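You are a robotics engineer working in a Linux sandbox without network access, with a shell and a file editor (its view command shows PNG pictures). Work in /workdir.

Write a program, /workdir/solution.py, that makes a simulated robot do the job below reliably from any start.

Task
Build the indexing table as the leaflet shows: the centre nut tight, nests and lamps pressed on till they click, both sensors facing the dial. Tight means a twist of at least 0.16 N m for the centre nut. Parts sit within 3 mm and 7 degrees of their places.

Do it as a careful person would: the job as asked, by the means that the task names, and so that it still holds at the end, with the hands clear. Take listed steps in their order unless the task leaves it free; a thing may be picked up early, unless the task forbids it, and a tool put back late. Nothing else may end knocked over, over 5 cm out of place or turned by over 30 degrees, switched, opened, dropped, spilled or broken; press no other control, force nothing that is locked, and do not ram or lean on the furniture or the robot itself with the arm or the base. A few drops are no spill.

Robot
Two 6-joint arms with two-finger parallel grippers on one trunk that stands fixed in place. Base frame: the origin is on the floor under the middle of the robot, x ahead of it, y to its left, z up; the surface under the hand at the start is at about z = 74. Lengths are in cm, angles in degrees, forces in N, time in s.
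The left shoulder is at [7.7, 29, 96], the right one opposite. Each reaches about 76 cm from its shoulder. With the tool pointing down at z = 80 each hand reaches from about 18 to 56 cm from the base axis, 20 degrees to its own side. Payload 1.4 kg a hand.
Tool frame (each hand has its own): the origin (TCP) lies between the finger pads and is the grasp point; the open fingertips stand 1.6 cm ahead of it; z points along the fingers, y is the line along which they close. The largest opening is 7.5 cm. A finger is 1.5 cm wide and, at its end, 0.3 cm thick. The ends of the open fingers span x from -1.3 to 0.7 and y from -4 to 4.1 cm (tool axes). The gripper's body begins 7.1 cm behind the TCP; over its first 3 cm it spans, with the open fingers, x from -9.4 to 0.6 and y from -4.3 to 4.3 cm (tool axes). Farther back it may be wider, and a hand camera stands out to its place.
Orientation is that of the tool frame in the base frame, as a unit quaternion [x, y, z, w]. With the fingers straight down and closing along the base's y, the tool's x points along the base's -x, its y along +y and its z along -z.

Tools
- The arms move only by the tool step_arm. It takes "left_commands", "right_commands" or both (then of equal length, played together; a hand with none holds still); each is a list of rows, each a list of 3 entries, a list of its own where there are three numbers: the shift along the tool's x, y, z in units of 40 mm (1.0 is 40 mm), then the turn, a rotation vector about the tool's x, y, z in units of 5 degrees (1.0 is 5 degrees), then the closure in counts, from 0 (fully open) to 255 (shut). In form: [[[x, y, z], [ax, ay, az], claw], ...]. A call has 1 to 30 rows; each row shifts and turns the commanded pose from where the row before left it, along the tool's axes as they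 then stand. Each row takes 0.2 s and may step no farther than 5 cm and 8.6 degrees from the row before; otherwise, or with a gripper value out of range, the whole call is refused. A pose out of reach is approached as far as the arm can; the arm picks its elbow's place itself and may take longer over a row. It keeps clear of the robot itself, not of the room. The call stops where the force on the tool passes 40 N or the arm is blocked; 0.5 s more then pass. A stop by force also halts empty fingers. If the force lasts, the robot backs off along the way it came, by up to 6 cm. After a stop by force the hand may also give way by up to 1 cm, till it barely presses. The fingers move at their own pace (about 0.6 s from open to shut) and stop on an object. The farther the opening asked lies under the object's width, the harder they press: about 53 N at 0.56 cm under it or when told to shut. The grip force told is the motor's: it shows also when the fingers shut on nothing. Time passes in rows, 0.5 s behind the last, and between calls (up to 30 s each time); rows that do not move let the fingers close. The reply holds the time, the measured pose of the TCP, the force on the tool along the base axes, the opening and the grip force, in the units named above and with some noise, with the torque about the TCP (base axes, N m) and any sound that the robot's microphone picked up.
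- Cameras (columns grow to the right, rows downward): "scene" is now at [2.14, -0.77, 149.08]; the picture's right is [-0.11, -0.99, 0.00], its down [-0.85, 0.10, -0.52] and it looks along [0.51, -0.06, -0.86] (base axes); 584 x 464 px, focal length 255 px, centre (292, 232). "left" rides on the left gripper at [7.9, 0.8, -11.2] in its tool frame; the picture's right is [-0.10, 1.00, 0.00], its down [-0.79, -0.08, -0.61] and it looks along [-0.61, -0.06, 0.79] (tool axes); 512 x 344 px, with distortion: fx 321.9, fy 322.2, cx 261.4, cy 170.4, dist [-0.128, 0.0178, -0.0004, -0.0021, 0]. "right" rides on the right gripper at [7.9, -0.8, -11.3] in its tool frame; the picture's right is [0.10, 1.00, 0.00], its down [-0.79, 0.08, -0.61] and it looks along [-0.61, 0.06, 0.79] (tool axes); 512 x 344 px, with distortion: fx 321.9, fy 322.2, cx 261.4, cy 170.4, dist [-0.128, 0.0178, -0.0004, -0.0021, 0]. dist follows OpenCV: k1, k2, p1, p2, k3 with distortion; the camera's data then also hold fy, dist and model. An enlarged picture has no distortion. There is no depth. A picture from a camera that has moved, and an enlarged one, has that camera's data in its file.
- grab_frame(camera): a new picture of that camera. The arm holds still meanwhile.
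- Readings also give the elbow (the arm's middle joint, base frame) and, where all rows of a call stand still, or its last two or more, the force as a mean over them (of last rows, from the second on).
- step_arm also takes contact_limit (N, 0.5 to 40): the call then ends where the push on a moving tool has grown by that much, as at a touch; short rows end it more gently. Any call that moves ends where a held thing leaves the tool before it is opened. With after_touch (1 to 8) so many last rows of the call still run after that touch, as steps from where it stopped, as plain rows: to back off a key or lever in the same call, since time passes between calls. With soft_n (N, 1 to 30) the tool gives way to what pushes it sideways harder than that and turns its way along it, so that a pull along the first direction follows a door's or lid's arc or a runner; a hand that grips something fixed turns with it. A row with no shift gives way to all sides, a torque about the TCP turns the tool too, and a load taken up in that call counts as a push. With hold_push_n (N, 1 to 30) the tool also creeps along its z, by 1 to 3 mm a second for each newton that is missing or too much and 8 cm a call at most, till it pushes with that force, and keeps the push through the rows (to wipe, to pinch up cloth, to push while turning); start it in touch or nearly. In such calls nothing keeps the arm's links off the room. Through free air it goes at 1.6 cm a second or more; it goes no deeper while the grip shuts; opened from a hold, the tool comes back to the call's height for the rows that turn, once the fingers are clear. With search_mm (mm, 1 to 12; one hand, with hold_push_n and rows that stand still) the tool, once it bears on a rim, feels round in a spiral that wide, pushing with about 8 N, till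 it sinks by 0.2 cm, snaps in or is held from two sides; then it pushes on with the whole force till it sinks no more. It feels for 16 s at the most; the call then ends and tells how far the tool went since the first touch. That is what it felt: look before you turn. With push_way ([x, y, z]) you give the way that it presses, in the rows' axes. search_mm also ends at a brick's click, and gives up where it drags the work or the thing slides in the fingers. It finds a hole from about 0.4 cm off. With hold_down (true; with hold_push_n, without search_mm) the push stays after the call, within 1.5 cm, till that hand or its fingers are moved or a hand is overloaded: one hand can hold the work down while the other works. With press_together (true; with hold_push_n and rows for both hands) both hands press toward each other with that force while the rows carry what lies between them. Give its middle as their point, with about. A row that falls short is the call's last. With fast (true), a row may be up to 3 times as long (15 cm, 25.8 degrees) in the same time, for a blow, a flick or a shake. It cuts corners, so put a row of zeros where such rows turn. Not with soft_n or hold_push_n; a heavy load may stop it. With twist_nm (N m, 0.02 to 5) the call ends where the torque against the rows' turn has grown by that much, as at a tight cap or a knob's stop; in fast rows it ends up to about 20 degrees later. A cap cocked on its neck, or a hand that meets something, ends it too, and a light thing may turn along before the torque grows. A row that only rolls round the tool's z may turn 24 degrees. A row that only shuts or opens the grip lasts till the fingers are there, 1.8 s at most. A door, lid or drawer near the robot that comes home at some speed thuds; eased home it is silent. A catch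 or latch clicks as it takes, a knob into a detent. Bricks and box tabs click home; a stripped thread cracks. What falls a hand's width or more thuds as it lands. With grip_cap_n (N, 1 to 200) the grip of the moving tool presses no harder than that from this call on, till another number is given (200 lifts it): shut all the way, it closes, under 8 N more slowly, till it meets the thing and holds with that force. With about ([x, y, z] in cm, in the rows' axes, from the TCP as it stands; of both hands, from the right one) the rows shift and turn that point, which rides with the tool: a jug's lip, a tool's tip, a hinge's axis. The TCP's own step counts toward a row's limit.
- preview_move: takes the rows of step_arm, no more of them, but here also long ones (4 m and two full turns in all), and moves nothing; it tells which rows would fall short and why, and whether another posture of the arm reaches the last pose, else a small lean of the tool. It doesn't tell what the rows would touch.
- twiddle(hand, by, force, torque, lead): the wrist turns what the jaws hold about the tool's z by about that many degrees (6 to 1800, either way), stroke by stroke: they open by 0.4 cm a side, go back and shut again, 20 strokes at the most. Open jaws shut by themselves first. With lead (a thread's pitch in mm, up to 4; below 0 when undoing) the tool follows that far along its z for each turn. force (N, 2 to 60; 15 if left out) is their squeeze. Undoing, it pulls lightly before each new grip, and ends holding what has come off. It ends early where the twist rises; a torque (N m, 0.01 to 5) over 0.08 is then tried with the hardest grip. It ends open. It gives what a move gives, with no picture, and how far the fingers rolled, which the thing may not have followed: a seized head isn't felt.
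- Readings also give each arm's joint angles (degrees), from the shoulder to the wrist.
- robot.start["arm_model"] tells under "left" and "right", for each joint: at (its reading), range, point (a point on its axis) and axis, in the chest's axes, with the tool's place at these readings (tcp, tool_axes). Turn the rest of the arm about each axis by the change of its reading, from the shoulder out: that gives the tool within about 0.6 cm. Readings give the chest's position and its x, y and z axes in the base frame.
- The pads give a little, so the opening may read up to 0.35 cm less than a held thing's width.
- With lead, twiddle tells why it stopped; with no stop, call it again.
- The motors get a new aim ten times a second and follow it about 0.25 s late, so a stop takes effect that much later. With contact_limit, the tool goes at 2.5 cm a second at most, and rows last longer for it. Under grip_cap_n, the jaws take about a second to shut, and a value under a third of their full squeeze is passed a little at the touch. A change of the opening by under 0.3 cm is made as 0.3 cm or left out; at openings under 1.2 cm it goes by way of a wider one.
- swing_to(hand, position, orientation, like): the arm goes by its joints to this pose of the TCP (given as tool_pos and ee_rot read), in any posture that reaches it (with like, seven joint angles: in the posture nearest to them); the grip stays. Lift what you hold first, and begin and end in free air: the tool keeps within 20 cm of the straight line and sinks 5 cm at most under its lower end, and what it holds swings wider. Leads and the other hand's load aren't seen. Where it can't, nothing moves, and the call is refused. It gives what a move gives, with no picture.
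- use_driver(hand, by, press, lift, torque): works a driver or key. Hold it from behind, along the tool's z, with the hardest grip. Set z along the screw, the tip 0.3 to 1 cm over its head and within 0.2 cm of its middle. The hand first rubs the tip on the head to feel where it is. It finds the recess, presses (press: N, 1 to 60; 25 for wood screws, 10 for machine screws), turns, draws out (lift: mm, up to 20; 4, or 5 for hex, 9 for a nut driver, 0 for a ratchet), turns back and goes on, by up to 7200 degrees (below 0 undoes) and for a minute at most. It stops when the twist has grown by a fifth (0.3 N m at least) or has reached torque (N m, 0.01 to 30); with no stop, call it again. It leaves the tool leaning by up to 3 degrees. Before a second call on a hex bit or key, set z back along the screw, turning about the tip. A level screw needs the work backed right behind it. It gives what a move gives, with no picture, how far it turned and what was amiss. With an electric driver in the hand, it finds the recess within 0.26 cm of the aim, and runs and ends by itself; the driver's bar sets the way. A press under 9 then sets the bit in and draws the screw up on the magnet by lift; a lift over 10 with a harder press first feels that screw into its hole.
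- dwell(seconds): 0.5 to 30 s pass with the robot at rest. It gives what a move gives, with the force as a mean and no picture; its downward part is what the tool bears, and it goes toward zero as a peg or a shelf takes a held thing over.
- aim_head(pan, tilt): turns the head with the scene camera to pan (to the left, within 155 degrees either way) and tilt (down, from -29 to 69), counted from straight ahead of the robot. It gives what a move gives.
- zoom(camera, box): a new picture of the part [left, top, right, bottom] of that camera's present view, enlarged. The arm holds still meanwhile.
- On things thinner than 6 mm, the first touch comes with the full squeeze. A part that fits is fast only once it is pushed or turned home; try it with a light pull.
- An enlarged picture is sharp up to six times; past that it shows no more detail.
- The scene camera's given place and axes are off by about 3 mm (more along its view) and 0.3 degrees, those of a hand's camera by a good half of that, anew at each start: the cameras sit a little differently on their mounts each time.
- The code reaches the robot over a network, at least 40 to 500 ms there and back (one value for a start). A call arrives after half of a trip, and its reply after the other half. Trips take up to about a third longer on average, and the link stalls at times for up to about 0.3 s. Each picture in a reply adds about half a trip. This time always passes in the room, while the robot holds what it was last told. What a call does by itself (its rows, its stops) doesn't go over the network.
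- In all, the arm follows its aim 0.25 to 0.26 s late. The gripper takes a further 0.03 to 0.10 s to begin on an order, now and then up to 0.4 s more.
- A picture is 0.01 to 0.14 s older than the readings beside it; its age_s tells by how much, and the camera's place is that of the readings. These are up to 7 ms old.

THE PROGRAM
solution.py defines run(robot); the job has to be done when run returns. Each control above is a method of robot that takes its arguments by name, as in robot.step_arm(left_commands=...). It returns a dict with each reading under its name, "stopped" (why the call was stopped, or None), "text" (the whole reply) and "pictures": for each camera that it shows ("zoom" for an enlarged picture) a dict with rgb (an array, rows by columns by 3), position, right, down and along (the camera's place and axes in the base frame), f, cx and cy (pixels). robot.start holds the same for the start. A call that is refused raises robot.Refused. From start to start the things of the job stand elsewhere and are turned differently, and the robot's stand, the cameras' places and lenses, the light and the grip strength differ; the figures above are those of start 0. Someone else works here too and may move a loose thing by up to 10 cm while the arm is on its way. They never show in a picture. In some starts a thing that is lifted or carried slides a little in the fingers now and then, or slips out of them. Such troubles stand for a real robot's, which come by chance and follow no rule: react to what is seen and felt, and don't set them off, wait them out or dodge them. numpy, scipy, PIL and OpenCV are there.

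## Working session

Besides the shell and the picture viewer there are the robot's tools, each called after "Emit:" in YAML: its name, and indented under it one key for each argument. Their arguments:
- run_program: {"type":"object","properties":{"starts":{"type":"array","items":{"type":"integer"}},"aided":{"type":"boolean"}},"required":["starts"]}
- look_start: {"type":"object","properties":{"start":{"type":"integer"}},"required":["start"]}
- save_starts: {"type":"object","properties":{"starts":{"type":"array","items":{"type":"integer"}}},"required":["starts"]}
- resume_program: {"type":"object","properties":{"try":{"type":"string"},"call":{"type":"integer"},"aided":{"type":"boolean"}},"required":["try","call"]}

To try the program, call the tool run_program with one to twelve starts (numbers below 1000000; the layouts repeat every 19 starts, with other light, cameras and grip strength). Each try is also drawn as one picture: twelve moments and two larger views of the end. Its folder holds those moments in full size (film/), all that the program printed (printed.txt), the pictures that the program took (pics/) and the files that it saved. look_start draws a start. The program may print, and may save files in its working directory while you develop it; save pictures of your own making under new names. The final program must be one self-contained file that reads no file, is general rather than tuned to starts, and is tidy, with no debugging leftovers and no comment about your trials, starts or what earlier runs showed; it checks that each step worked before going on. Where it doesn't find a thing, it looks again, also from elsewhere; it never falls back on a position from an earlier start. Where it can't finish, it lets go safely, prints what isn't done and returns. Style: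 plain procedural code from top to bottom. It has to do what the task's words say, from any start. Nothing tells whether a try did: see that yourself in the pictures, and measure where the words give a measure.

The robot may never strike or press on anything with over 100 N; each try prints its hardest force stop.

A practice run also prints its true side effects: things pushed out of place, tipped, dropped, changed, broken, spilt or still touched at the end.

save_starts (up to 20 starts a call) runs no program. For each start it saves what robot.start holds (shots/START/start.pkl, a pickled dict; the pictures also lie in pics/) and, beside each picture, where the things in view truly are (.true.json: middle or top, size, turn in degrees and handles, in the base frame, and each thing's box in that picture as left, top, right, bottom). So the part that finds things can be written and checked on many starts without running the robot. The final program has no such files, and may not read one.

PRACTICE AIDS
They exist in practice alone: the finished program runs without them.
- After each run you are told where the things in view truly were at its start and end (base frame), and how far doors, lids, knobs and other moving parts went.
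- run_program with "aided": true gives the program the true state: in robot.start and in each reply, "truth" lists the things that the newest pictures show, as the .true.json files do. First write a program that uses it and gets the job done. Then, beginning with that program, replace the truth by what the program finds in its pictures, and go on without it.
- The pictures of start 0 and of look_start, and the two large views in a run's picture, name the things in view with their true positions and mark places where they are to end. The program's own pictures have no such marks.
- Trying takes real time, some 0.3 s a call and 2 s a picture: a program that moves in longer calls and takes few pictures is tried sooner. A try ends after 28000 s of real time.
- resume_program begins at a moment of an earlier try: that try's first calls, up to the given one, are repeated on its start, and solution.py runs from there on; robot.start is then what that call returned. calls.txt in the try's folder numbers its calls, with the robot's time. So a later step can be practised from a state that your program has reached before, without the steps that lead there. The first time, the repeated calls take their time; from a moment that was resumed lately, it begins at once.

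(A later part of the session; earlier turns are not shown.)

```bash
cd /workdir && wc -l src/*.py && ls
```

```text
   90 src/1_geometry.py
  149 src/2_shapes.py
  270 src/3_vision.py
  176 src/4_survey.py
  326 src/5_arms.py
  199 src/6_plan.py
   60 src/7_steps.py
  436 src/8_moves.py
  117 src/9_job.py
 1823 total
a1.py
a2.py
a3.py
a4.py
a5.py
build.py
cal.pkl
cal2.pkl
dev.py
devhooks.py
dims.py
e1.py
e2.py
e3.py
e4.py
lib.py
mont.py
pics
runs
shots
solution.py
src
src_ctx6
start0
t1.py
t10.py
t11.py
t12.py
t13.py
t14.py
t15.py
t16.py
t17.py
t18.py
t19.py
t2.py
t20.py
t21.py
t22.py
t23.py
t24.py
t25.py
t26.py
t27.py
t28.py
t29.py
t3.py
t4.py
t5.py
t6.py
t7.py
t8.py
t9.py
v
vis.py
x1.py
x10.py
x11.py
x12.py
x13.py
x14.py
x15.py
x2.py
x3.py
x4.py
x5.py
x6.py
x7.py
x8.py
x9.py
xf.py
```

```bash
cd /workdir && cat src/1_geometry.py src/2_shapes.py
```

```text
"""Builds the indexing table of the leaflet with two arms and three cameras.

The head camera finds the base plate and the loose parts. Each arm is calibrated against the
base plate with its own camera. Every part is then measured on the bench, in the fingers and on
its seat by fitting a model of its edges to the hand camera's pictures.

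Lengths are in cm and angles in degrees. A pose is a 4 x 4 matrix in the base frame.
"""
from collections import Counter
from contextlib import suppress
from types import SimpleNamespace

import cv2
import numpy as np
from scipy.ndimage import maximum_filter1d
from scipy.optimize import least_squares
from scipy.spatial import ConvexHull
from scipy.spatial.transform import Rotation

cv2.setNumThreads(1)


def require(condition, trouble):
    """Breaks off what is being done, so that the robot can look round and begin it again."""
    if not condition:
        raise RuntimeError(trouble)


# ---------------------------------------------------------------- geometry

def rot(axis, degrees):
    """Rotation about x, y or z; a list of angles gives a stack of matrices."""
    angle = np.radians(np.asarray(degrees, float))
    i, j = {"x": (1, 2), "y": (2, 0), "z": (0, 1)}[axis]
    R = np.tile(np.eye(3), angle.shape + (1, 1))
    R[..., i, i] = R[..., j, j] = np.cos(angle)
    R[..., j, i] = np.sin(angle)
    R[..., i, j] = -np.sin(angle)
    return R


def frame(place=(0, 0, 0), R=np.eye(3)):
    T = np.tile(np.eye(4), np.broadcast_shapes(np.shape(place)[:-1], R.shape[:-2]) + (1, 1))
    T[..., :3, :3] = R
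    T[..., :3, 3] = place
    return T


def flat(x=0, y=0, z=0, yaw=0):
    return frame((x, y, z), rot("z", yaw))


def raised(T, height):
    return flat(z=height) @ T


def apply(T, points):
    return np.asarray(points, float) @ T[:3, :3].T + T[:3, 3]


def inv(T):
    return np.linalg.inv(T)


def nudged(T, step):
    """The pose after a shift and a rotation vector along its own axes."""
    return T @ frame(step[:3], Rotation.from_rotvec(np.radians(step[3:])).as_matrix())


def step_to(A, B):
    """The shift and rotation vector along the axes of A that lead to B."""
    E = inv(A) @ B
    return np.r_[E[:3, 3], np.degrees(Rotation.from_matrix(E[:3, :3]).as_rotvec())]


def yaw_of(T):
    return np.degrees(np.arctan2(T[1, 0], T[0, 0]))


def lean_of(T):
    return np.degrees(np.arccos(np.clip(T[2, 2], -1, 1)))


def wrapped(angle, period=360):
    return (angle + period / 2) % period - period / 2


def norm(vector):
    return np.linalg.norm(vector, axis=-1)


# ---------------------------------------------------------------- shapes of the things

BENCH_Z = 74.0
PLATE_HEIGHT = 2.6
PLATE_Z = BENCH_Z + PLATE_HEIGHT


def arc(centre, radius, start, end, count):
    angle = np.radians(np.linspace(start, end, count))
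    return np.add(centre, radius * np.c_[np.cos(angle), np.sin(angle)])


def rectangle(width, depth):
    return np.array([[1, -1], [1, 1], [-1, 1], [-1, -1]]) * [width / 2, depth / 2]


def prism(outline, z0, z1, colour, pose=np.eye(4), lines="tfs", bevels=(0, 0), slop=0, convex=True):
    """A prism with bevels at its foot and top, whose edges are sharp to within slop.

    lines tells which edges show: those of its top (T: only in outline), foot, sides and dome.
    """
    side = np.roll(outline, -1, 0) - outline
    normal = side[:, ::-1] * [1, -1] / norm(side)[:, None]
    counts = np.clip(np.round(norm(side) / 0.23), 1, 30).astype(int)
    owner = np.repeat(np.arange(len(outline)), counts)
    share = np.concatenate([(np.arange(n) + 0.5) / n for n in counts])
    planes = np.r_[np.c_[normal, np.zeros(len(normal)), -(normal * outline).sum(1)],
                   [[0, 0, 1, -z1], [0, 0, -1, z0]]]
    corners = np.array([np.c_[outline, np.full(len(outline), z)] for z in (z0, z1)])
    return dict(outline=outline, normal=normal, corners=corners, z=(z0, z1), colour=colour, pose=pose,
                points=outline[owner] + side[owner] * share[:, None], outward=normal[owner], lines=lines,
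                bevels=bevels, slop=slop, planes=planes if convex and z1 > z0 else None)


def cylinder(diameter, z0, z1, colour, pose=np.eye(4), lines="tfs", bevels=(0, 0), slop=0):
    sides = int(np.clip(12 * diameter + 6.5, 16, 72))
    outline = arc((0, 0), diameter / 2 / np.cos(np.pi / sides), 0, 360, sides + 1)[:-1]
    return dict(prism(outline, z0, z1, colour, pose, lines, bevels, slop), radius=diameter / 2)


def block(width, z0, z1, colour, pose=np.eye(4), lines="tfs", bevels=(0, 0), corner=0):
    outline = rectangle(width, width)
    if corner:
        cut = [outline + (np.roll(outline, way, 0) - outline) * corner / width for way in (1, -1)]
        outline = np.stack(cut, 1).reshape(-1, 2)
    return prism(outline, z0, z1, colour, pose, lines, bevels)


def hole(diameter, z, pose=np.eye(4), slop=0):
    return cylinder(diameter, z, z, None, pose, "t", slop=slop)


def placed(model, T):
    return [dict(solid, pose=T @ solid["pose"]) for solid in model]


def cut_angle(radius, other, apart=7.0):
    """Half the angle of the arc that another circle cuts from a circle."""
    return np.degrees(np.arccos((apart ** 2 + radius ** 2 - other ** 2) / (2 * apart * radius)))


def base_model():
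    middle, lamp = flat(1.5, -2), flat(8.5, -12.5)
    model = [prism(rectangle(21.4, 28.4), -0.6, 0, "grey", middle, "t", (0, 0.03)),
             prism(rectangle(20.8, 27.8), -PLATE_HEIGHT, -0.6, None, middle, "")]
    model += [hole(0.9, 0, middle @ flat(x, y), 0.03) for x, y in rectangle(19, 26)]
    model += [cylinder(1.2, 0, 6.5, None, bevels=(0, 0.12)), cylinder(0.75, 6.5, 7.7, None, lines="ts", slop=0.04),
              cylinder(1.2, 0, 1.2, None, flat(0, -7)), block(0.85, 1.2, 3.3, None, flat(0, -7), "ts", (0, 0.1)),
              block(1.4, 0, 1.5, None, flat(9.6, 0), bevels=(0, 0.15)),
              block(1.4, 0, 1.5, None, flat(0, 9.6), bevels=(0, 0.15)),
              cylinder(3.4, 0, 1.4, "black", lamp, "Tfs"), cylinder(1.75, 1.4, 2.1, "black", lamp, "Ts", (0, 0.12))]
    return model


def crank_model():
    bite, rim = cut_angle(5.07, 3.78), cut_angle(3.78, 5.07)
    disc = np.r_[arc((0, 0), 3.78, rim, 360 - rim, 48)[:-1], arc((7, 0), 5.07, 180 + bite, 180 - bite, 14)[:-1]]
    return [cylinder(7.56, 0, 0.6, "red", lines="f"), cylinder(1.58, 0, 0.6, "red", flat(4.95, 0)),
            prism(rectangle(2, 1.58), 0, 0.6, "red", flat(3.95, 0), ""),
            prism(disc, 0.6, 1.38, "red", lines="t", convex=False), cylinder(0.72, 0.6, 1.42, None, flat(4.95, 0)),
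            cylinder(2.56, 1.38, 2.8, "red"), block(0.88, 2.8, 2.8, None, lines="t")]


def star_model():
    bite = cut_angle(3.87, 4.95)
    slot = np.array([[4.93, -0.43], [1.72, -0.43], [1.72, 0.43], [4.93, 0.43]]) @ rot("z", 45)[:2, :2].T
    quarter = np.r_[arc((7, 0), 3.87, 180 + bite, 180 - bite, 14), slot]
    outline = np.vstack([quarter @ rot("z", turn)[:2, :2].T for turn in (0, 90, 180, 270)])
    return [prism(outline, 0, 0.8, "blue", lines="t", convex=False), cylinder(3.18, 0.8, 2.6, "blue"),
            block(2.18, 2.6, 3.3, "blue"), cylinder(1.8, 3.3, 3.6, "blue", lines="ts"), hole(1.24, 3.6, slop=0.03)]


def dial_model():
    pegs = [cylinder(1.34, 0.6, 1.2, "grey", flat(yaw=turn) @ flat(5.35), bevels=(0, 0.05)) for turn in range(0, 360, 90)]
    return [cylinder(14.8, 0, 0.6, "grey"), *pegs, cylinder(4.16, 0.6, 2.2, "grey"), hole(1.22, 2.2)]


def post_model():
    return [block(2.79, 0, 6.2, None, corner=0.1), block(2.8, 6.2, 6.2, "grey", lines=""),
            block(1.38, 6.2, 7.2, None, bevels=(0, 0.17))]


def sensor_model():
    lens = frame((0, 0, 1.8), rot("y", 90))
    return [block(2.6, 0, 2.7, "orange", bevels=(0.03, 0.03), corner=0.11), cylinder(1.38, 1.3, 2.2, "black", lens)]


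def lamp_model(colour):
    model = [cylinder(3.39, 0, 0.98, "black", lines="fs", slop=0.01),
             cylinder(3.4, 0.98, 3.26, colour, lines="f" if colour == "red" else "ft"),
             cylinder(3.465, 1.3, 3.0, colour, lines="s", slop=0.03)]
    if colour == "red":
        return model + [dict(cylinder(2.6, 3.26, 4.0, colour, lines="d", slop=0.03), span=3.43)]
    return model + [cylinder(1.75, 3.26, 3.98, "black", bevels=(0, 0.03))]


def ring_model(diameter, height, bore, colour, bevels, slop):
    return [cylinder(diameter, 0, height, colour, bevels=bevels), hole(bore, height, slop=slop)]


def kind_of(model, width, tips, weight, turn=0, flats=0):
    """What is known of a kind of part.

    width: across it where it is gripped; tips: the usual and the greatest height of the fingertips
    over its foot; weight: in N; turn: the angle after which it looks the same again (0: it is round);
    flats: the angle between the ways in which the jaws can take it (0: any way).
    """
    corners = np.vstack([apply(solid["pose"], solid["corners"]).reshape(-1, 3) for solid in model])
    return SimpleNamespace(model=model, width=width, tips=tips, weight=weight, turn=turn, flats=flats,
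                           corners=corners, height=corners[:, 2].max(), radius=norm(corners[:, :2]).max())


BASE = base_model()
KINDS = {
    "dial": kind_of(dial_model(), 4.16, (1.0, 1.4), 3.0, turn=90),
    "crank": kind_of(crank_model(), 2.56, (1.7, 2.0), 0.6, turn=360),
    "star wheel": kind_of(star_model(), 3.18, (1.2, 1.8), 0.6, turn=90),
    "post": kind_of(post_model(), 2.8, (4.8, 5.2), 1.0, turn=90, flats=90),
    "sensor": kind_of(sensor_model(), 2.6, (0.9, 1.8), 0.3, turn=360, flats=180),
    "green lamp": kind_of(lamp_model("green"), 3.4, (1.3, 2.5), 0.3),
    "red lamp": kind_of(lamp_model("red"), 3.4, (1.3, 2.6), 0.3),
    "nest": kind_of([cylinder(3.77, 0, 1.92, "black", lines="Tfs", bevels=(0.06, 0.05))], 3.8, (0.65, 1.2), 0.2),
    "nut": kind_of(ring_model(3.015, 1.6, 0.88, "black", (0.05, 0.05), 0.05), 3.0, (0.55, 0.95), 0.2),
    **{shade + " workpiece": kind_of(ring_model(3.0, 2.4, 2.0, shade, (0.09, 0.04), 0), 3.0, (1.4, 1.7), 0.2)
       for shade in ("blue", "green", "yellow", "red")},
    "tall bush": kind_of(ring_model(2.8, 1.8, 1.35, "yellow", (0.03, 0.05), 0.06), 2.8, (0.6, 1.1), 0.3),
    "short bush": kind_of(ring_model(2.8, 1.2, 1.3, "white", (0.03, 0.03), 0.06), 2.8, (0.35, 0.6), 0.1),
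}
```

```bash
cd /workdir && cat src/3_vision.py
```

```text
# ---------------------------------------------------------------- fitting models to pictures

COLOURS = ("red", "orange", "yellow", "green", "blue", "black", "white", "grey", "bench")
BENCH_RGB = np.array([124.0, 140.0, 150.0])


def as_view(picture, gain=1.0):
    """A picture with its camera as a pose, its colours scaled by gain."""
    axes = np.array([picture["right"], picture["down"], picture["along"]], float).T
    return dict(rgb=(np.asarray(picture["rgb"]) * gain).astype(np.float32), f=picture["f"],
                centre=np.array([picture["cx"], picture["cy"]]) - 0.5,
                pose=frame(picture["position"], Rotation.from_matrix(axes).as_matrix()))


def project(view, points):
    local = apply(inv(view["pose"]), points)
    return local[..., :2] / np.maximum(local[..., 2:], 0.5) * view["f"] + view["centre"]


def on_plane(view, pixels, z):
    pixels = np.asarray(pixels, float)
    rays = np.concatenate([(pixels - view["centre"]) / view["f"], np.ones(pixels.shape[:-1] + (1,))], -1)
    rays = rays @ view["pose"][:3, :3].T
    return view["pose"][:3, 3] + rays * (z - view["pose"][2, 3]) / np.minimum(rays[..., 2:], -1e-3)


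def inside(view, pixels, margin=3):
    size = np.array(view["rgb"].shape[1::-1])
    return ((pixels > margin) & (pixels < size - 1 - margin)).all(-1)


def rim_edges(solid, eye, name):
    """The visible points of a solid's top or foot rim, as rows of place, direction and slop."""
    top = name != "f"
    up, z, bevel = 2 * top - 1, solid["z"][top], solid["bevels"][top]
    outward = solid["outward"]
    over_side = ((eye[:2] - solid["points"]) * outward).sum(1)
    over_end = up * (eye[2] - z)
    side_shows = (over_side > 0) & (solid["z"][1] > solid["z"][0])
    crease = side_shows & (over_end > 0)
    inward = np.where(crease, 0.5, (over_side + over_end > 0) == side_shows)
    return np.c_[solid["points"] - outward * (bevel * inward)[:, None], z - up * bevel * (1 - inward),
                 outward[:, ::-1] * [-1, 1], np.zeros(len(outward)),
                 solid["slop"] + crease * bevel * 0.6][(side_shows | (over_end > 0)) & ~(crease & (name == "T"))]


def side_edges(solid, eye):
    """The visible points of a solid's upright edges, as rows of place, direction and slop."""
    facing = ((eye[:2] - solid["outline"]) * solid["normal"]).sum(1) > 0
    shows = facing | np.roll(facing, 1)
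    corners, slop = solid["outline"][shows], solid["slop"] + 0.03 * (facing & np.roll(facing, 1))[shows]
    if "radius" in solid and len(corners):
        middle = np.degrees(np.arctan2(eye[1], eye[0]))
        half = np.degrees(np.arccos(min(1, solid["radius"] / norm(eye[:2]))))
        corners, slop = arc((0, 0), solid["radius"], middle - half, middle + half, 2), np.full(2, solid["slop"])
    z0, z1 = solid["z"][0] + solid["bevels"][0], solid["z"][1] - solid["bevels"][1]
    count = int(np.clip((z1 - z0) / 0.19, 2, 16))
    heights = np.tile(z0 + (z1 - z0) * (np.arange(count) + 0.5) / count, len(corners))
    return np.c_[np.repeat(corners, count, 0), heights, np.tile([0, 0, 1], (len(heights), 1)), np.repeat(slop, count)]


def dome_edges(solid, eye):
    """The outline of a dome that spans a solid's foot, as rows of place, direction and slop."""
    radius, (z0, z1), outward = solid["span"] / 2, solid["z"], solid["outward"]
    out, up = outward @ eye[:2], (eye[2] - z0) * radius / (z1 - z0)
    rise = np.arctan2(up, out) - np.arccos(np.minimum(1, radius / np.hypot(out, up)))
    points = np.c_[radius * np.cos(rise)[:, None] * outward, z0 + (z1 - z0) * np.sin(np.maximum(rise, 0))]
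    along = np.roll(points, 1, 0) - np.roll(points, -1, 0)
    return np.c_[points, along / norm(along)[:, None], np.full(len(points), solid["slop"])][rise > 0]


def model_edges(model, eye):
    """The edge points that face the eye, as rows of place, direction, slop and the solid's index."""
    edges = [np.zeros((0, 8))]
    for index, solid in enumerate(model):
        local = apply(inv(solid["pose"]), eye)
        for name in solid["lines"]:
            rows = rim_edges(solid, local, name) if name in "Ttf" else {"s": side_edges, "d": dome_edges}[name](solid, local)
            edges.append(np.c_[apply(solid["pose"], rows[:, :3]), rows[:, 3:6] @ solid["pose"][:3, :3].T,
                               rows[:, 6], np.full(len(rows), index)])
    return np.vstack(edges)


def hidden(points, eye, solids, grow, owners=-1):
    """Which points lie behind one of the convex solids, grown by so much, other than their own."""
    behind = np.zeros(len(points), bool)
    for index, solid in enumerate(solids):
        if solid["planes"] is None:
            continue
        planes = solid["planes"] @ inv(solid["pose"])
        near = points @ planes[:, :3].T + planes[:, 3] - grow
        far = planes[:, :3] @ eye + planes[:, 3] - grow
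        some = np.flatnonzero(~((near > 0) & (far > 0)).any(1) & (owners != index))
        near = near[some]
        crossing = near / np.where(np.abs(near - far) < 1e-9, 1e-9, near - far)
        behind[some] |= np.where(near > 0, crossing, 0).max(1) < np.where(far > 0, crossing, 1).min(1)
    return behind


def visible_edges(view, model, T, blockers):
    """The rows of model_edges that show in a view, their pixels, and their normals in the picture."""
    eye = apply(inv(T), view["pose"][:3, 3])
    edges = model_edges(model, eye)
    edges = edges[inside(view, project(view, apply(T, edges[:, :3])))]
    edges = edges[~hidden(edges[:, :3], eye, model, -0.03, edges[:, 7])]
    edges = edges[~hidden(apply(T, edges[:, :3]), view["pose"][:3, 3], blockers, 0.08)]
    pixels = project(view, apply(T, edges[:, :3]))
    along = project(view, apply(T, edges[:, :3] + 0.01 * edges[:, 3:6])) - pixels
    return edges, pixels, along[:, ::-1] * [1, -1] / (norm(along)[:, None] + 1e-12)


def edge_offsets(view, pixels, normals, reach):
    """How far along each normal the nearest clear edge lies, and how much it counts."""
    if "soft" not in view:
        view["soft"] = cv2.GaussianBlur(view["rgb"], (0, 0), 0.8)
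    steps = np.arange(-reach - 2, reach + 3)
    profile = 0
    for aside in (-1.5, 0, 1.5):
        spots = pixels[:, None] + steps[:, None] * normals[:, None] + aside * normals[:, None, ::-1] * [1, -1]
        profile = profile + cv2.remap(view["soft"], spots.astype(np.float32), None, cv2.INTER_LINEAR,
                                      borderMode=cv2.BORDER_REPLICATE) / 3
    slope = norm(profile[:, 2:] - profile[:, :-2]) / 2
    before, here, after, steps = slope[:, :-2], slope[:, 1:-1], slope[:, 2:], steps[2:-2]
    peaks = (here >= before) & (here > after) & (here > 1.5)
    score = peaks * here / (here + 12) * np.exp(-(steps / reach) ** 2)
    best = np.arange(len(pixels)), score.argmax(1)
    before, here, after, found = before[best], here[best], after[best], peaks[best]
    offsets = steps[best[1]] + found * 0.5 * (before - after) / np.minimum(before - 2 * here + after, -1e-6)
    return offsets, found * here / (here + 6)


def fit(view, model, T, spread, blockers=(), reaches=(6, 4, 3, 2)):
    """Refines a pose that is known to within spread (three shifts, three turns, in its own axes).

    Gives the pose, the share of the model's edges that the picture bears out, and the
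    information matrix of the picture.
    """
    prior, firmness = T, np.asarray(spread, float) ** -2
    for reach in reaches:
        edges, pixels, normals = visible_edges(view, model, T, blockers)
        if len(edges) < 10:
            return dict(pose=prior, share=0.0, info=np.zeros((6, 6)), count=0)
        points = edges[:, :3]
        pixels_per_cm = view["f"] / np.median(norm(apply(T, points) - view["pose"][:3, 3]))
        grain, slop = max(1, pixels_per_cm / 35), edges[:, 6] * pixels_per_cm
        offsets, weights = edge_offsets(view, pixels, normals, int(round(reach * grain)))
        J = np.array([((project(view, apply(nudged(T, 1e-3 * axis), points)) - pixels) * normals).sum(1)
                      for axis in np.eye(6)]).T / 1e-3
        step = np.zeros(6)
        for scale in np.maximum(reach / np.array([1, 2, 4, 5]), 0.7):
            scale = np.hypot(scale * grain, slop)
            trust = weights / (1 + ((offsets - J @ step) / scale) ** 2) ** 2 / (2 * scale) ** 2
            info = J.T @ (trust[:, None] * J)
            step = np.linalg.solve(info + np.diag(firmness), J.T @ (trust * offsets) - firmness * step_to(prior, T))
        T = nudged(T, step)
    share = np.mean((weights > 0) & (np.abs(offsets - J @ step) < 1.2 * grain + slop))
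    return dict(pose=T, share=share, info=info, count=len(points))


def fit_about(view, model, T, pivot, spread, blockers=(), reaches=(6, 4, 3, 2)):
    """A fit whose spread is told in the axes of another pose; also gives the step that this made."""
    found = fit(view, placed(model, inv(pivot) @ T), pivot, spread, blockers, reaches)
    return dict(found, pose=found["pose"] @ inv(pivot) @ T, step=step_to(pivot, found["pose"]))


def colour_classes(rgb):
    """The index in COLOURS of each pixel of a picture that is balanced on the bench."""
    hue, saturation, value = cv2.split(cv2.cvtColor(rgb, cv2.COLOR_RGB2HSV))
    warmth = (rgb[..., 0] + 1) / (rgb[..., 2] + 1)
    vivid = (saturation > 0.5) & (value * saturation > 32)
    tests = [vivid & ((hue < 13) | (hue > 320)), vivid & (hue < 36), vivid & (hue < 80), vivid & (hue < 185),
             vivid, value < 58, (warmth > 0.92) & (value > 188), warmth > 0.91]
    return np.select(tests, range(len(tests)), len(tests)).astype(np.uint8)


def cropped(view, middle, radius, pixels_per_cm):
    """The part of a view round a point, at a given scale, with maps of its edges and colours."""
    scale = pixels_per_cm * norm(middle - view["pose"][:3, 3]) / view["f"]
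    half = int(radius * pixels_per_cm * 1.25) + 8
    shift = half - project(view, middle) * scale
    warp = np.c_[scale * np.eye(2), shift]
    size = (2 * half + 1, 2 * half + 1)
    soft = cv2.GaussianBlur(view["rgb"], (0, 0), 0.4 / scale) if scale < 0.5 else view["rgb"]
    rgb = cv2.warpAffine(soft, warp, size, borderMode=cv2.BORDER_REPLICATE)
    known = cv2.warpAffine(np.ones(view["rgb"].shape[:2], np.uint8), warp, size) > 0
    soft = cv2.GaussianBlur(rgb, (0, 0), 0.7)
    dx, dy = cv2.Sobel(soft, -1, 1, 0) / 8, cv2.Sobel(soft, -1, 0, 1) / 8
    total = np.hypot(norm(dx), norm(dy))
    edges = [(norm(dx * np.cos(a) + dy * np.sin(a)) / (total + 1e-3)) ** 8 * total / (total + 8)
             for a in np.arange(8) * np.pi / 8]
    classes = colour_classes(rgb)
    colours = [(classes == i) for i in range(len(COLOURS))]
    colours[COLOURS.index("grey")] |= colours[COLOURS.index("white")]
    maps = np.array([cv2.GaussianBlur((m * known).astype(np.float32), (0, 0), 0.8) for m in edges + colours])
    return dict(rgb=rgb, maps=maps, known=known, pose=view["pose"], f=view["f"] * scale,
                centre=view["centre"] * scale + shift)


def faces(corners):
    """The foot, the top and the sides of a prism, from its two rings of corners."""
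    sides = np.stack([corners[0], np.roll(corners[0], 1, 0), np.roll(corners[1], 1, 0), corners[1]], 1)
    return [corners[0], corners[1], *sides]


def paint(canvas, corners, value, convex):
    corners = np.round(np.clip(corners, -3000, 3000) * 16).astype(np.int32)
    for polygon in [cv2.convexHull(corners.reshape(-1, 2))] if convex else faces(corners):
        cv2.fillPoly(canvas, [np.ascontiguousarray(polygon)], value, shift=4)


def silhouette(view, model, T):
    """For each pixel 1 + the index of the colour that the model has there; 255 for any, 0 for none."""
    canvas = np.zeros(view["rgb"].shape[:2], np.uint8)
    for solid in model:
        value = COLOURS.index(solid["colour"]) + 1 if solid["colour"] else 255
        paint(canvas, project(view, apply(T @ solid["pose"], solid["corners"])), value, solid["planes"] is not None)
    return canvas


def match(crop, model, T, reach, blockers=()):
    """Slides the model's edges and colours over a crop; gives the best score and the pixel shift."""
    _, pixels, normals = visible_edges(crop, model, T, blockers)
    pixels = np.round(pixels).astype(int)
    keep = crop["known"][pixels[:, 1], pixels[:, 0]]
    if keep.sum() < 10:
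        return 0.0, np.zeros(2)
    layers = np.round(np.arctan2(normals[keep, 1], normals[keep, 0]) / np.pi * 8).astype(int) % 8
    groups = [(layers, pixels[keep, 1], pixels[keep, 0], 1.0)]
    labels = silhouette(crop, model, T)
    free = crop["known"] & (silhouette(crop, blockers, np.eye(4)) == 0)
    rows, columns = np.nonzero((labels > 0) & (labels < 255) & free)
    if len(rows):
        layers = labels[rows, columns].astype(int) + 7
        groups.append((layers, rows, columns, 0.5))
        around = cv2.dilate(labels, np.ones((7, 7), np.uint8)) > 0
        rows, columns = np.nonzero(around & (labels == 0) & free)
        groups.append((np.full(len(rows), np.bincount(layers).argmax()), rows, columns, -0.5))
    padded = np.pad(crop["maps"], ((0, 0), (reach, reach), (reach, reach)))
    windows = np.lib.stride_tricks.sliding_window_view(padded, (2 * reach + 1,) * 2, (1, 2))
    score = 0
    for layers, rows, columns, weight in groups:
        pick = np.linspace(0, len(rows) - 1, min(len(rows), 250)).astype(int)
        score = score + weight * windows[layers[pick], rows[pick], columns[pick]].sum(0) / max(len(pick), 1)
    row, column = np.unravel_index(score.argmax(), score.shape)
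    return float(score.max()), np.array([column, row]) - reach


def extent(model):
    """The middle of a model and the radius of a ball round it."""
    corners = np.vstack([apply(solid["pose"], solid["corners"]).reshape(-1, 3) for solid in model])
    middle = (corners.min(0) + corners.max(0)) / 2
    return middle, norm(corners - middle).max()


def search(view, model, guesses, radius, blockers=(), pixels_per_cm=8, level=True):
    """The best of the guessed poses, each slid by up to radius (level or across the view), and its score."""
    middle, size = extent(model)
    crop = cropped(view, guesses[0][:3, 3], norm(middle) + size + radius, pixels_per_cm)
    best, best_score = guesses[0], 0.0
    for T in guesses:
        score, shift = match(crop, model, T, int(radius * pixels_per_cm), blockers)
        if score > best_score:
            point = apply(T, middle)
            slide = view["pose"][:3, :2] @ shift * apply(inv(view["pose"]), point)[2] / crop["f"]
            if level:
                slide = on_plane(crop, project(crop, point) + shift, point[2]) - point
            best, best_score = frame(slide) @ T, score
    return best, best_score
```

```bash
cd /workdir && cat src/4_survey.py
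```

```text
# ---------------------------------------------------------------- surveying the bench

BENCH = [prism(rectangle(65, 130), 0, 0, "bench", lines="t")]
LEAFLET = [prism(rectangle(29.7, 42.0), -0.5, 0, "grey", frame((0, 0, 0.3), rot("y", -59)) @ flat(14.85), "t")]


def bench_gain(view):
    """Factors that give the bench top its standard colour."""
    x, y = np.meshgrid(np.arange(30, 70.0), np.arange(-55, 55.0))
    pixels = project(view, np.c_[x.ravel(), y.ravel(), np.full(x.size, BENCH_Z)])
    columns, rows = pixels[inside(view, pixels)].astype(int).T
    return BENCH_RGB / np.median(view["rgb"][rows, columns], 0)


def stitched(views):
    """One view from enlarged pieces of the same picture."""
    centre = np.max([view["centre"] for view in views], 0)
    corners = [np.round(centre - view["centre"]).astype(int) for view in views]
    height, width = views[0]["rgb"].shape[:2]
    rgb = np.zeros((*(np.max(corners, 0)[::-1] + (height, width)), 3), np.float32)
    for view, (left, top) in zip(views, corners):
        rgb[top:top + height, left:left + width] = view["rgb"]
    return dict(rgb=rgb, f=views[0]["f"], centre=centre, pose=views[0]["pose"])


def find_base(view):
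    guesses = [flat(46, 0, PLATE_Z, yaw) for yaw in range(-20, 21, 4)]
    pose, _ = search(view, BASE, guesses, 24, pixels_per_cm=2.5)
    pose, _ = search(view, BASE, [pose @ flat(yaw=yaw) for yaw in (-2, -1, 0, 1, 2)], 2, pixels_per_cm=5)
    return fit(view, BASE, pose, (2, 2, 1, 0.3, 0.3, 3), reaches=(12, 8, 5, 3, 3))


def find_leaflet(view, base):
    guesses = [base @ flat(27, 0, -PLATE_HEIGHT, yaw) for yaw in range(-20, 21, 2)]
    pose, _ = search(view, LEAFLET, guesses, 16, placed(BASE, base), pixels_per_cm=2.5)
    return fit(view, LEAFLET, pose, (2, 2, 0.3, 0.3, 2, 3))


def find_bench(view, base):
    return search(view, BENCH, [base @ flat(13.5, -2, -PLATE_HEIGHT)], 15, pixels_per_cm=1.5)[0]


def colour_spots(view, mask):
    """The pixels deepest inside the patches of a mask, a part's width apart."""
    depth = cv2.distanceTransform(cv2.medianBlur(mask.astype(np.uint8), 5), cv2.DIST_L2, 3)
    pixels_per_cm = view["f"] * view["pose"][2, 2] / (BENCH_Z - view["pose"][2, 3])
    spots = []
    while depth.max() > 0.28 * pixels_per_cm and len(spots) < 30:
        row, column = np.unravel_index(depth.argmax(), depth.shape)
        spots.append((column, row))
        cv2.circle(depth, (int(column), int(row)), int(depth.max() * 1.2 + 1.5 * pixels_per_cm), 0, -1)
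    return spots


def places_to_try(job, view, kind, blockers, astray):
    """Pixels where a missing part may show: patches of its colour that nothing known accounts for."""
    if "classes" not in view:
        view["classes"] = colour_classes(cv2.GaussianBlur(view["rgb"], (0, 0), 1.0))
    colours = [solid["colour"] for solid in KINDS[kind].model if solid["colour"] not in (None, "black")] + ["black"]
    shades = np.array([COLOURS.index(shade) for shade in (("grey", "white") if colours[0] == "grey" else colours[:1])])
    known = silhouette(view, blockers, np.eye(4))
    known = np.isin(known, [*shades + 1, 255]) if astray else known > 0
    free = (silhouette(view, BENCH, job.bench) > 0) & (cv2.dilate(known.astype(np.uint8), np.ones((7, 7), np.uint8)) == 0)
    spots = colour_spots(view, free & np.isin(view["classes"], shades))
    if astray and colours[0] == "grey":
        grid = project(view, apply(job.base, [(x, y, 3) for x in range(-8, 13, 5) for y in range(-14, 13, 5)]))
        spots += list(grid[inside(view, grid)])
    return spots


def yaws_of(kind, step=10):
    return np.arange(0, KINDS[kind].turn or step, step)


def ways_to_rest(kind):
    """Orientations in which a part may come to rest after a fall: standing, leaning or on its side."""
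    leans = [(0, 0)] + [(bearing, lean) for lean in (15, 30) for bearing in range(0, 360, 45)]
    ways = [rot("z", bearing) @ rot("y", lean) @ rot("z", yaw - bearing) for bearing, lean in leans for yaw in yaws_of(kind, 15)]
    if KINDS[kind].height > 0.8 * KINDS[kind].radius:
        ways += [rot("z", bearing) @ rot("y", 90) @ rot("z", yaw) for bearing in range(0, 360, 15) for yaw in yaws_of(kind, 90)]
    return np.array(ways)


def locate(view, kind, guesses, radius, blockers, astray=False):
    """Searches near the guesses for a part that rests there; gives its fit and a score."""
    model = KINDS[kind].model
    pose, _ = search(view, model, guesses, radius, blockers)
    height, lean = (0.2, 6) if astray else (0.03, 0.1)
    found = fit(view, model, pose, (0.5, 0.5, height, lean, lean, 8 if KINDS[kind].turn else 0.01), blockers)
    found["score"] = search(view, model, [found["pose"]], 0.15, blockers)[1] + found["share"] - 1
    return found


def locate_standing(view, kind, spot, blockers):
    """The fit of a part that shows at a pixel and stands on the bench."""
    middle, size = extent(KINDS[kind].model)
    x, y, _ = on_plane(view, spot, BENCH_Z + (5.5 if kind == "post" else middle[2]))
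    return locate(view, kind, [flat(x, y, BENCH_Z, yaw) for yaw in yaws_of(kind)], 0.5 * size + 0.5, blockers)


def locate_astray(view, kind, spot, blockers, ground):
    """The fit of a part that shows at a pixel and has come to rest anyhow on the ground."""
    model, ways = KINDS[kind].model, ways_to_rest(kind)
    middle, size = extent(model)
    points = np.vstack([KINDS[kind].corners * [share, share, 1] for share in (0.85, 0.6, 0.35, 0.1)])
    pose, _ = search(view, model, frame(on_plane(view, spot, PLATE_Z + 3), ways) @ frame(-middle), 0.5 * size + 0.5)
    ray = apply(pose, middle) - view["pose"][:3, 3]
    poses = frame(np.arange(-12, 8, 0.1)[:, None] * ray / -ray[2]) @ pose
    clear = headroom(ground, poses, points) > 0
    best = dict(score=-1.0)
    for rest in poses[:-1][clear[:-1] & ~clear[1:]]:
        found = locate(view, kind, frame(apply(rest, middle), ways) @ frame(-middle), 0.6, blockers, True)
        best = found if found["score"] > best["score"] + 0.1 else best
    return best


def missing_parts(job, kind=None):
    return [part for part in job.parts if part.pose is None and kind in (None, part.kind)]


def fixed_solids(job, *without):
    return scenery(job, *without) + placed(LEAFLET, job.leaflet)


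def find_parts(job, view, astray, in_front=()):
    """Finds missing parts in a view: those that stand on the bench or, if astray, that rest anywhere."""
    for kind in (kind for kind in KINDS if missing_parts(job, kind)):
        blockers, ground = fixed_solids(job) + list(in_front), height_map(job, scenery(job))
        found = [locate_astray(view, kind, spot, blockers, ground) if astray else locate_standing(view, kind, spot, blockers)
                 for spot in places_to_try(job, view, kind, blockers, astray)]
        log('  find', kind, astray, [round(float(f['score']), 2) for f in sorted(found, key=lambda f: -f['score'])[:6]]) if astray else None
        for best in sorted((fitted for fitted in found if fitted["score"] > 0.35), key=lambda fitted: -fitted["score"]):
            others = [part.pose[:3, 3] for part in job.parts if part.kind == kind and part.pose is not None]
            for part in missing_parts(job, kind)[:1]:
                if all(norm(best["pose"][:3, 3] - other) > 2.5 for other in others):
                    part.pose, part.astray = best["pose"], astray


def sighted_at(job, view, part, pose):
    """The fit of a part near a pose, however it is turned there; None where the view hides that place."""
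    blockers = fixed_solids(job, part)
    shown, bare = (len(visible_edges(view, KINDS[part.kind].model, pose, solids)[0]) for solids in (blockers, ()))
    if shown <= 0.5 * bare:
        return None
    return locate(view, part.kind, [pose @ flat(yaw=yaw) for yaw in yaws_of(part.kind)], 0.6, blockers, part.astray)


def park(job, arm):
    """Takes a hand out of the head camera's way."""
    side = SIDES[arm.hand]
    pose = frame((14, 58 * side, 101), tool_turn(60 * side, 0))
    if norm(tool_pose(arm)[:3, 3] - pose[:3, 3]) < 3:
        return
    if job.base is None:
        follow(job, arm, forward(arm.hand, np.linspace(arm.motors, inverse(arm.hand, pose)[0], 20)))
    else:
        travel(job, arm, pose)


def bench_pictures(job):
    """The head camera's whole view, and its view of the bench enlarged four times."""
    for arm in job.arms.values():
        park(job, arm)
    picture = job.robot.grab_frame(camera="scene")["pictures"]["scene"]
    gain = bench_gain(as_view(picture))
    wide = as_view(picture, gain)
    size = np.array(wide["rgb"].shape[1::-1])
    piece = size // 4
    corners = project(wide, [(x, y, z) for x in (20, 86) for y in (-74, 74) for z in (BENCH_Z, BENCH_Z + 7)])
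    low, high = np.clip(corners.min(0), 0, size), np.clip(corners.max(0), 0, size)
    starts = [np.linspace(a, b - n, int(np.ceil((b - a) / (n - 2)))).astype(int) for a, b, n in zip(low, high, piece)]
    boxes = [np.r_[left, top, (left, top) + piece].tolist() for left in starts[0] for top in starts[1]]
    close = stitched([as_view(job.robot.zoom(camera="scene", box=box)["pictures"]["zoom"], gain) for box in boxes])
    return wide, close
```

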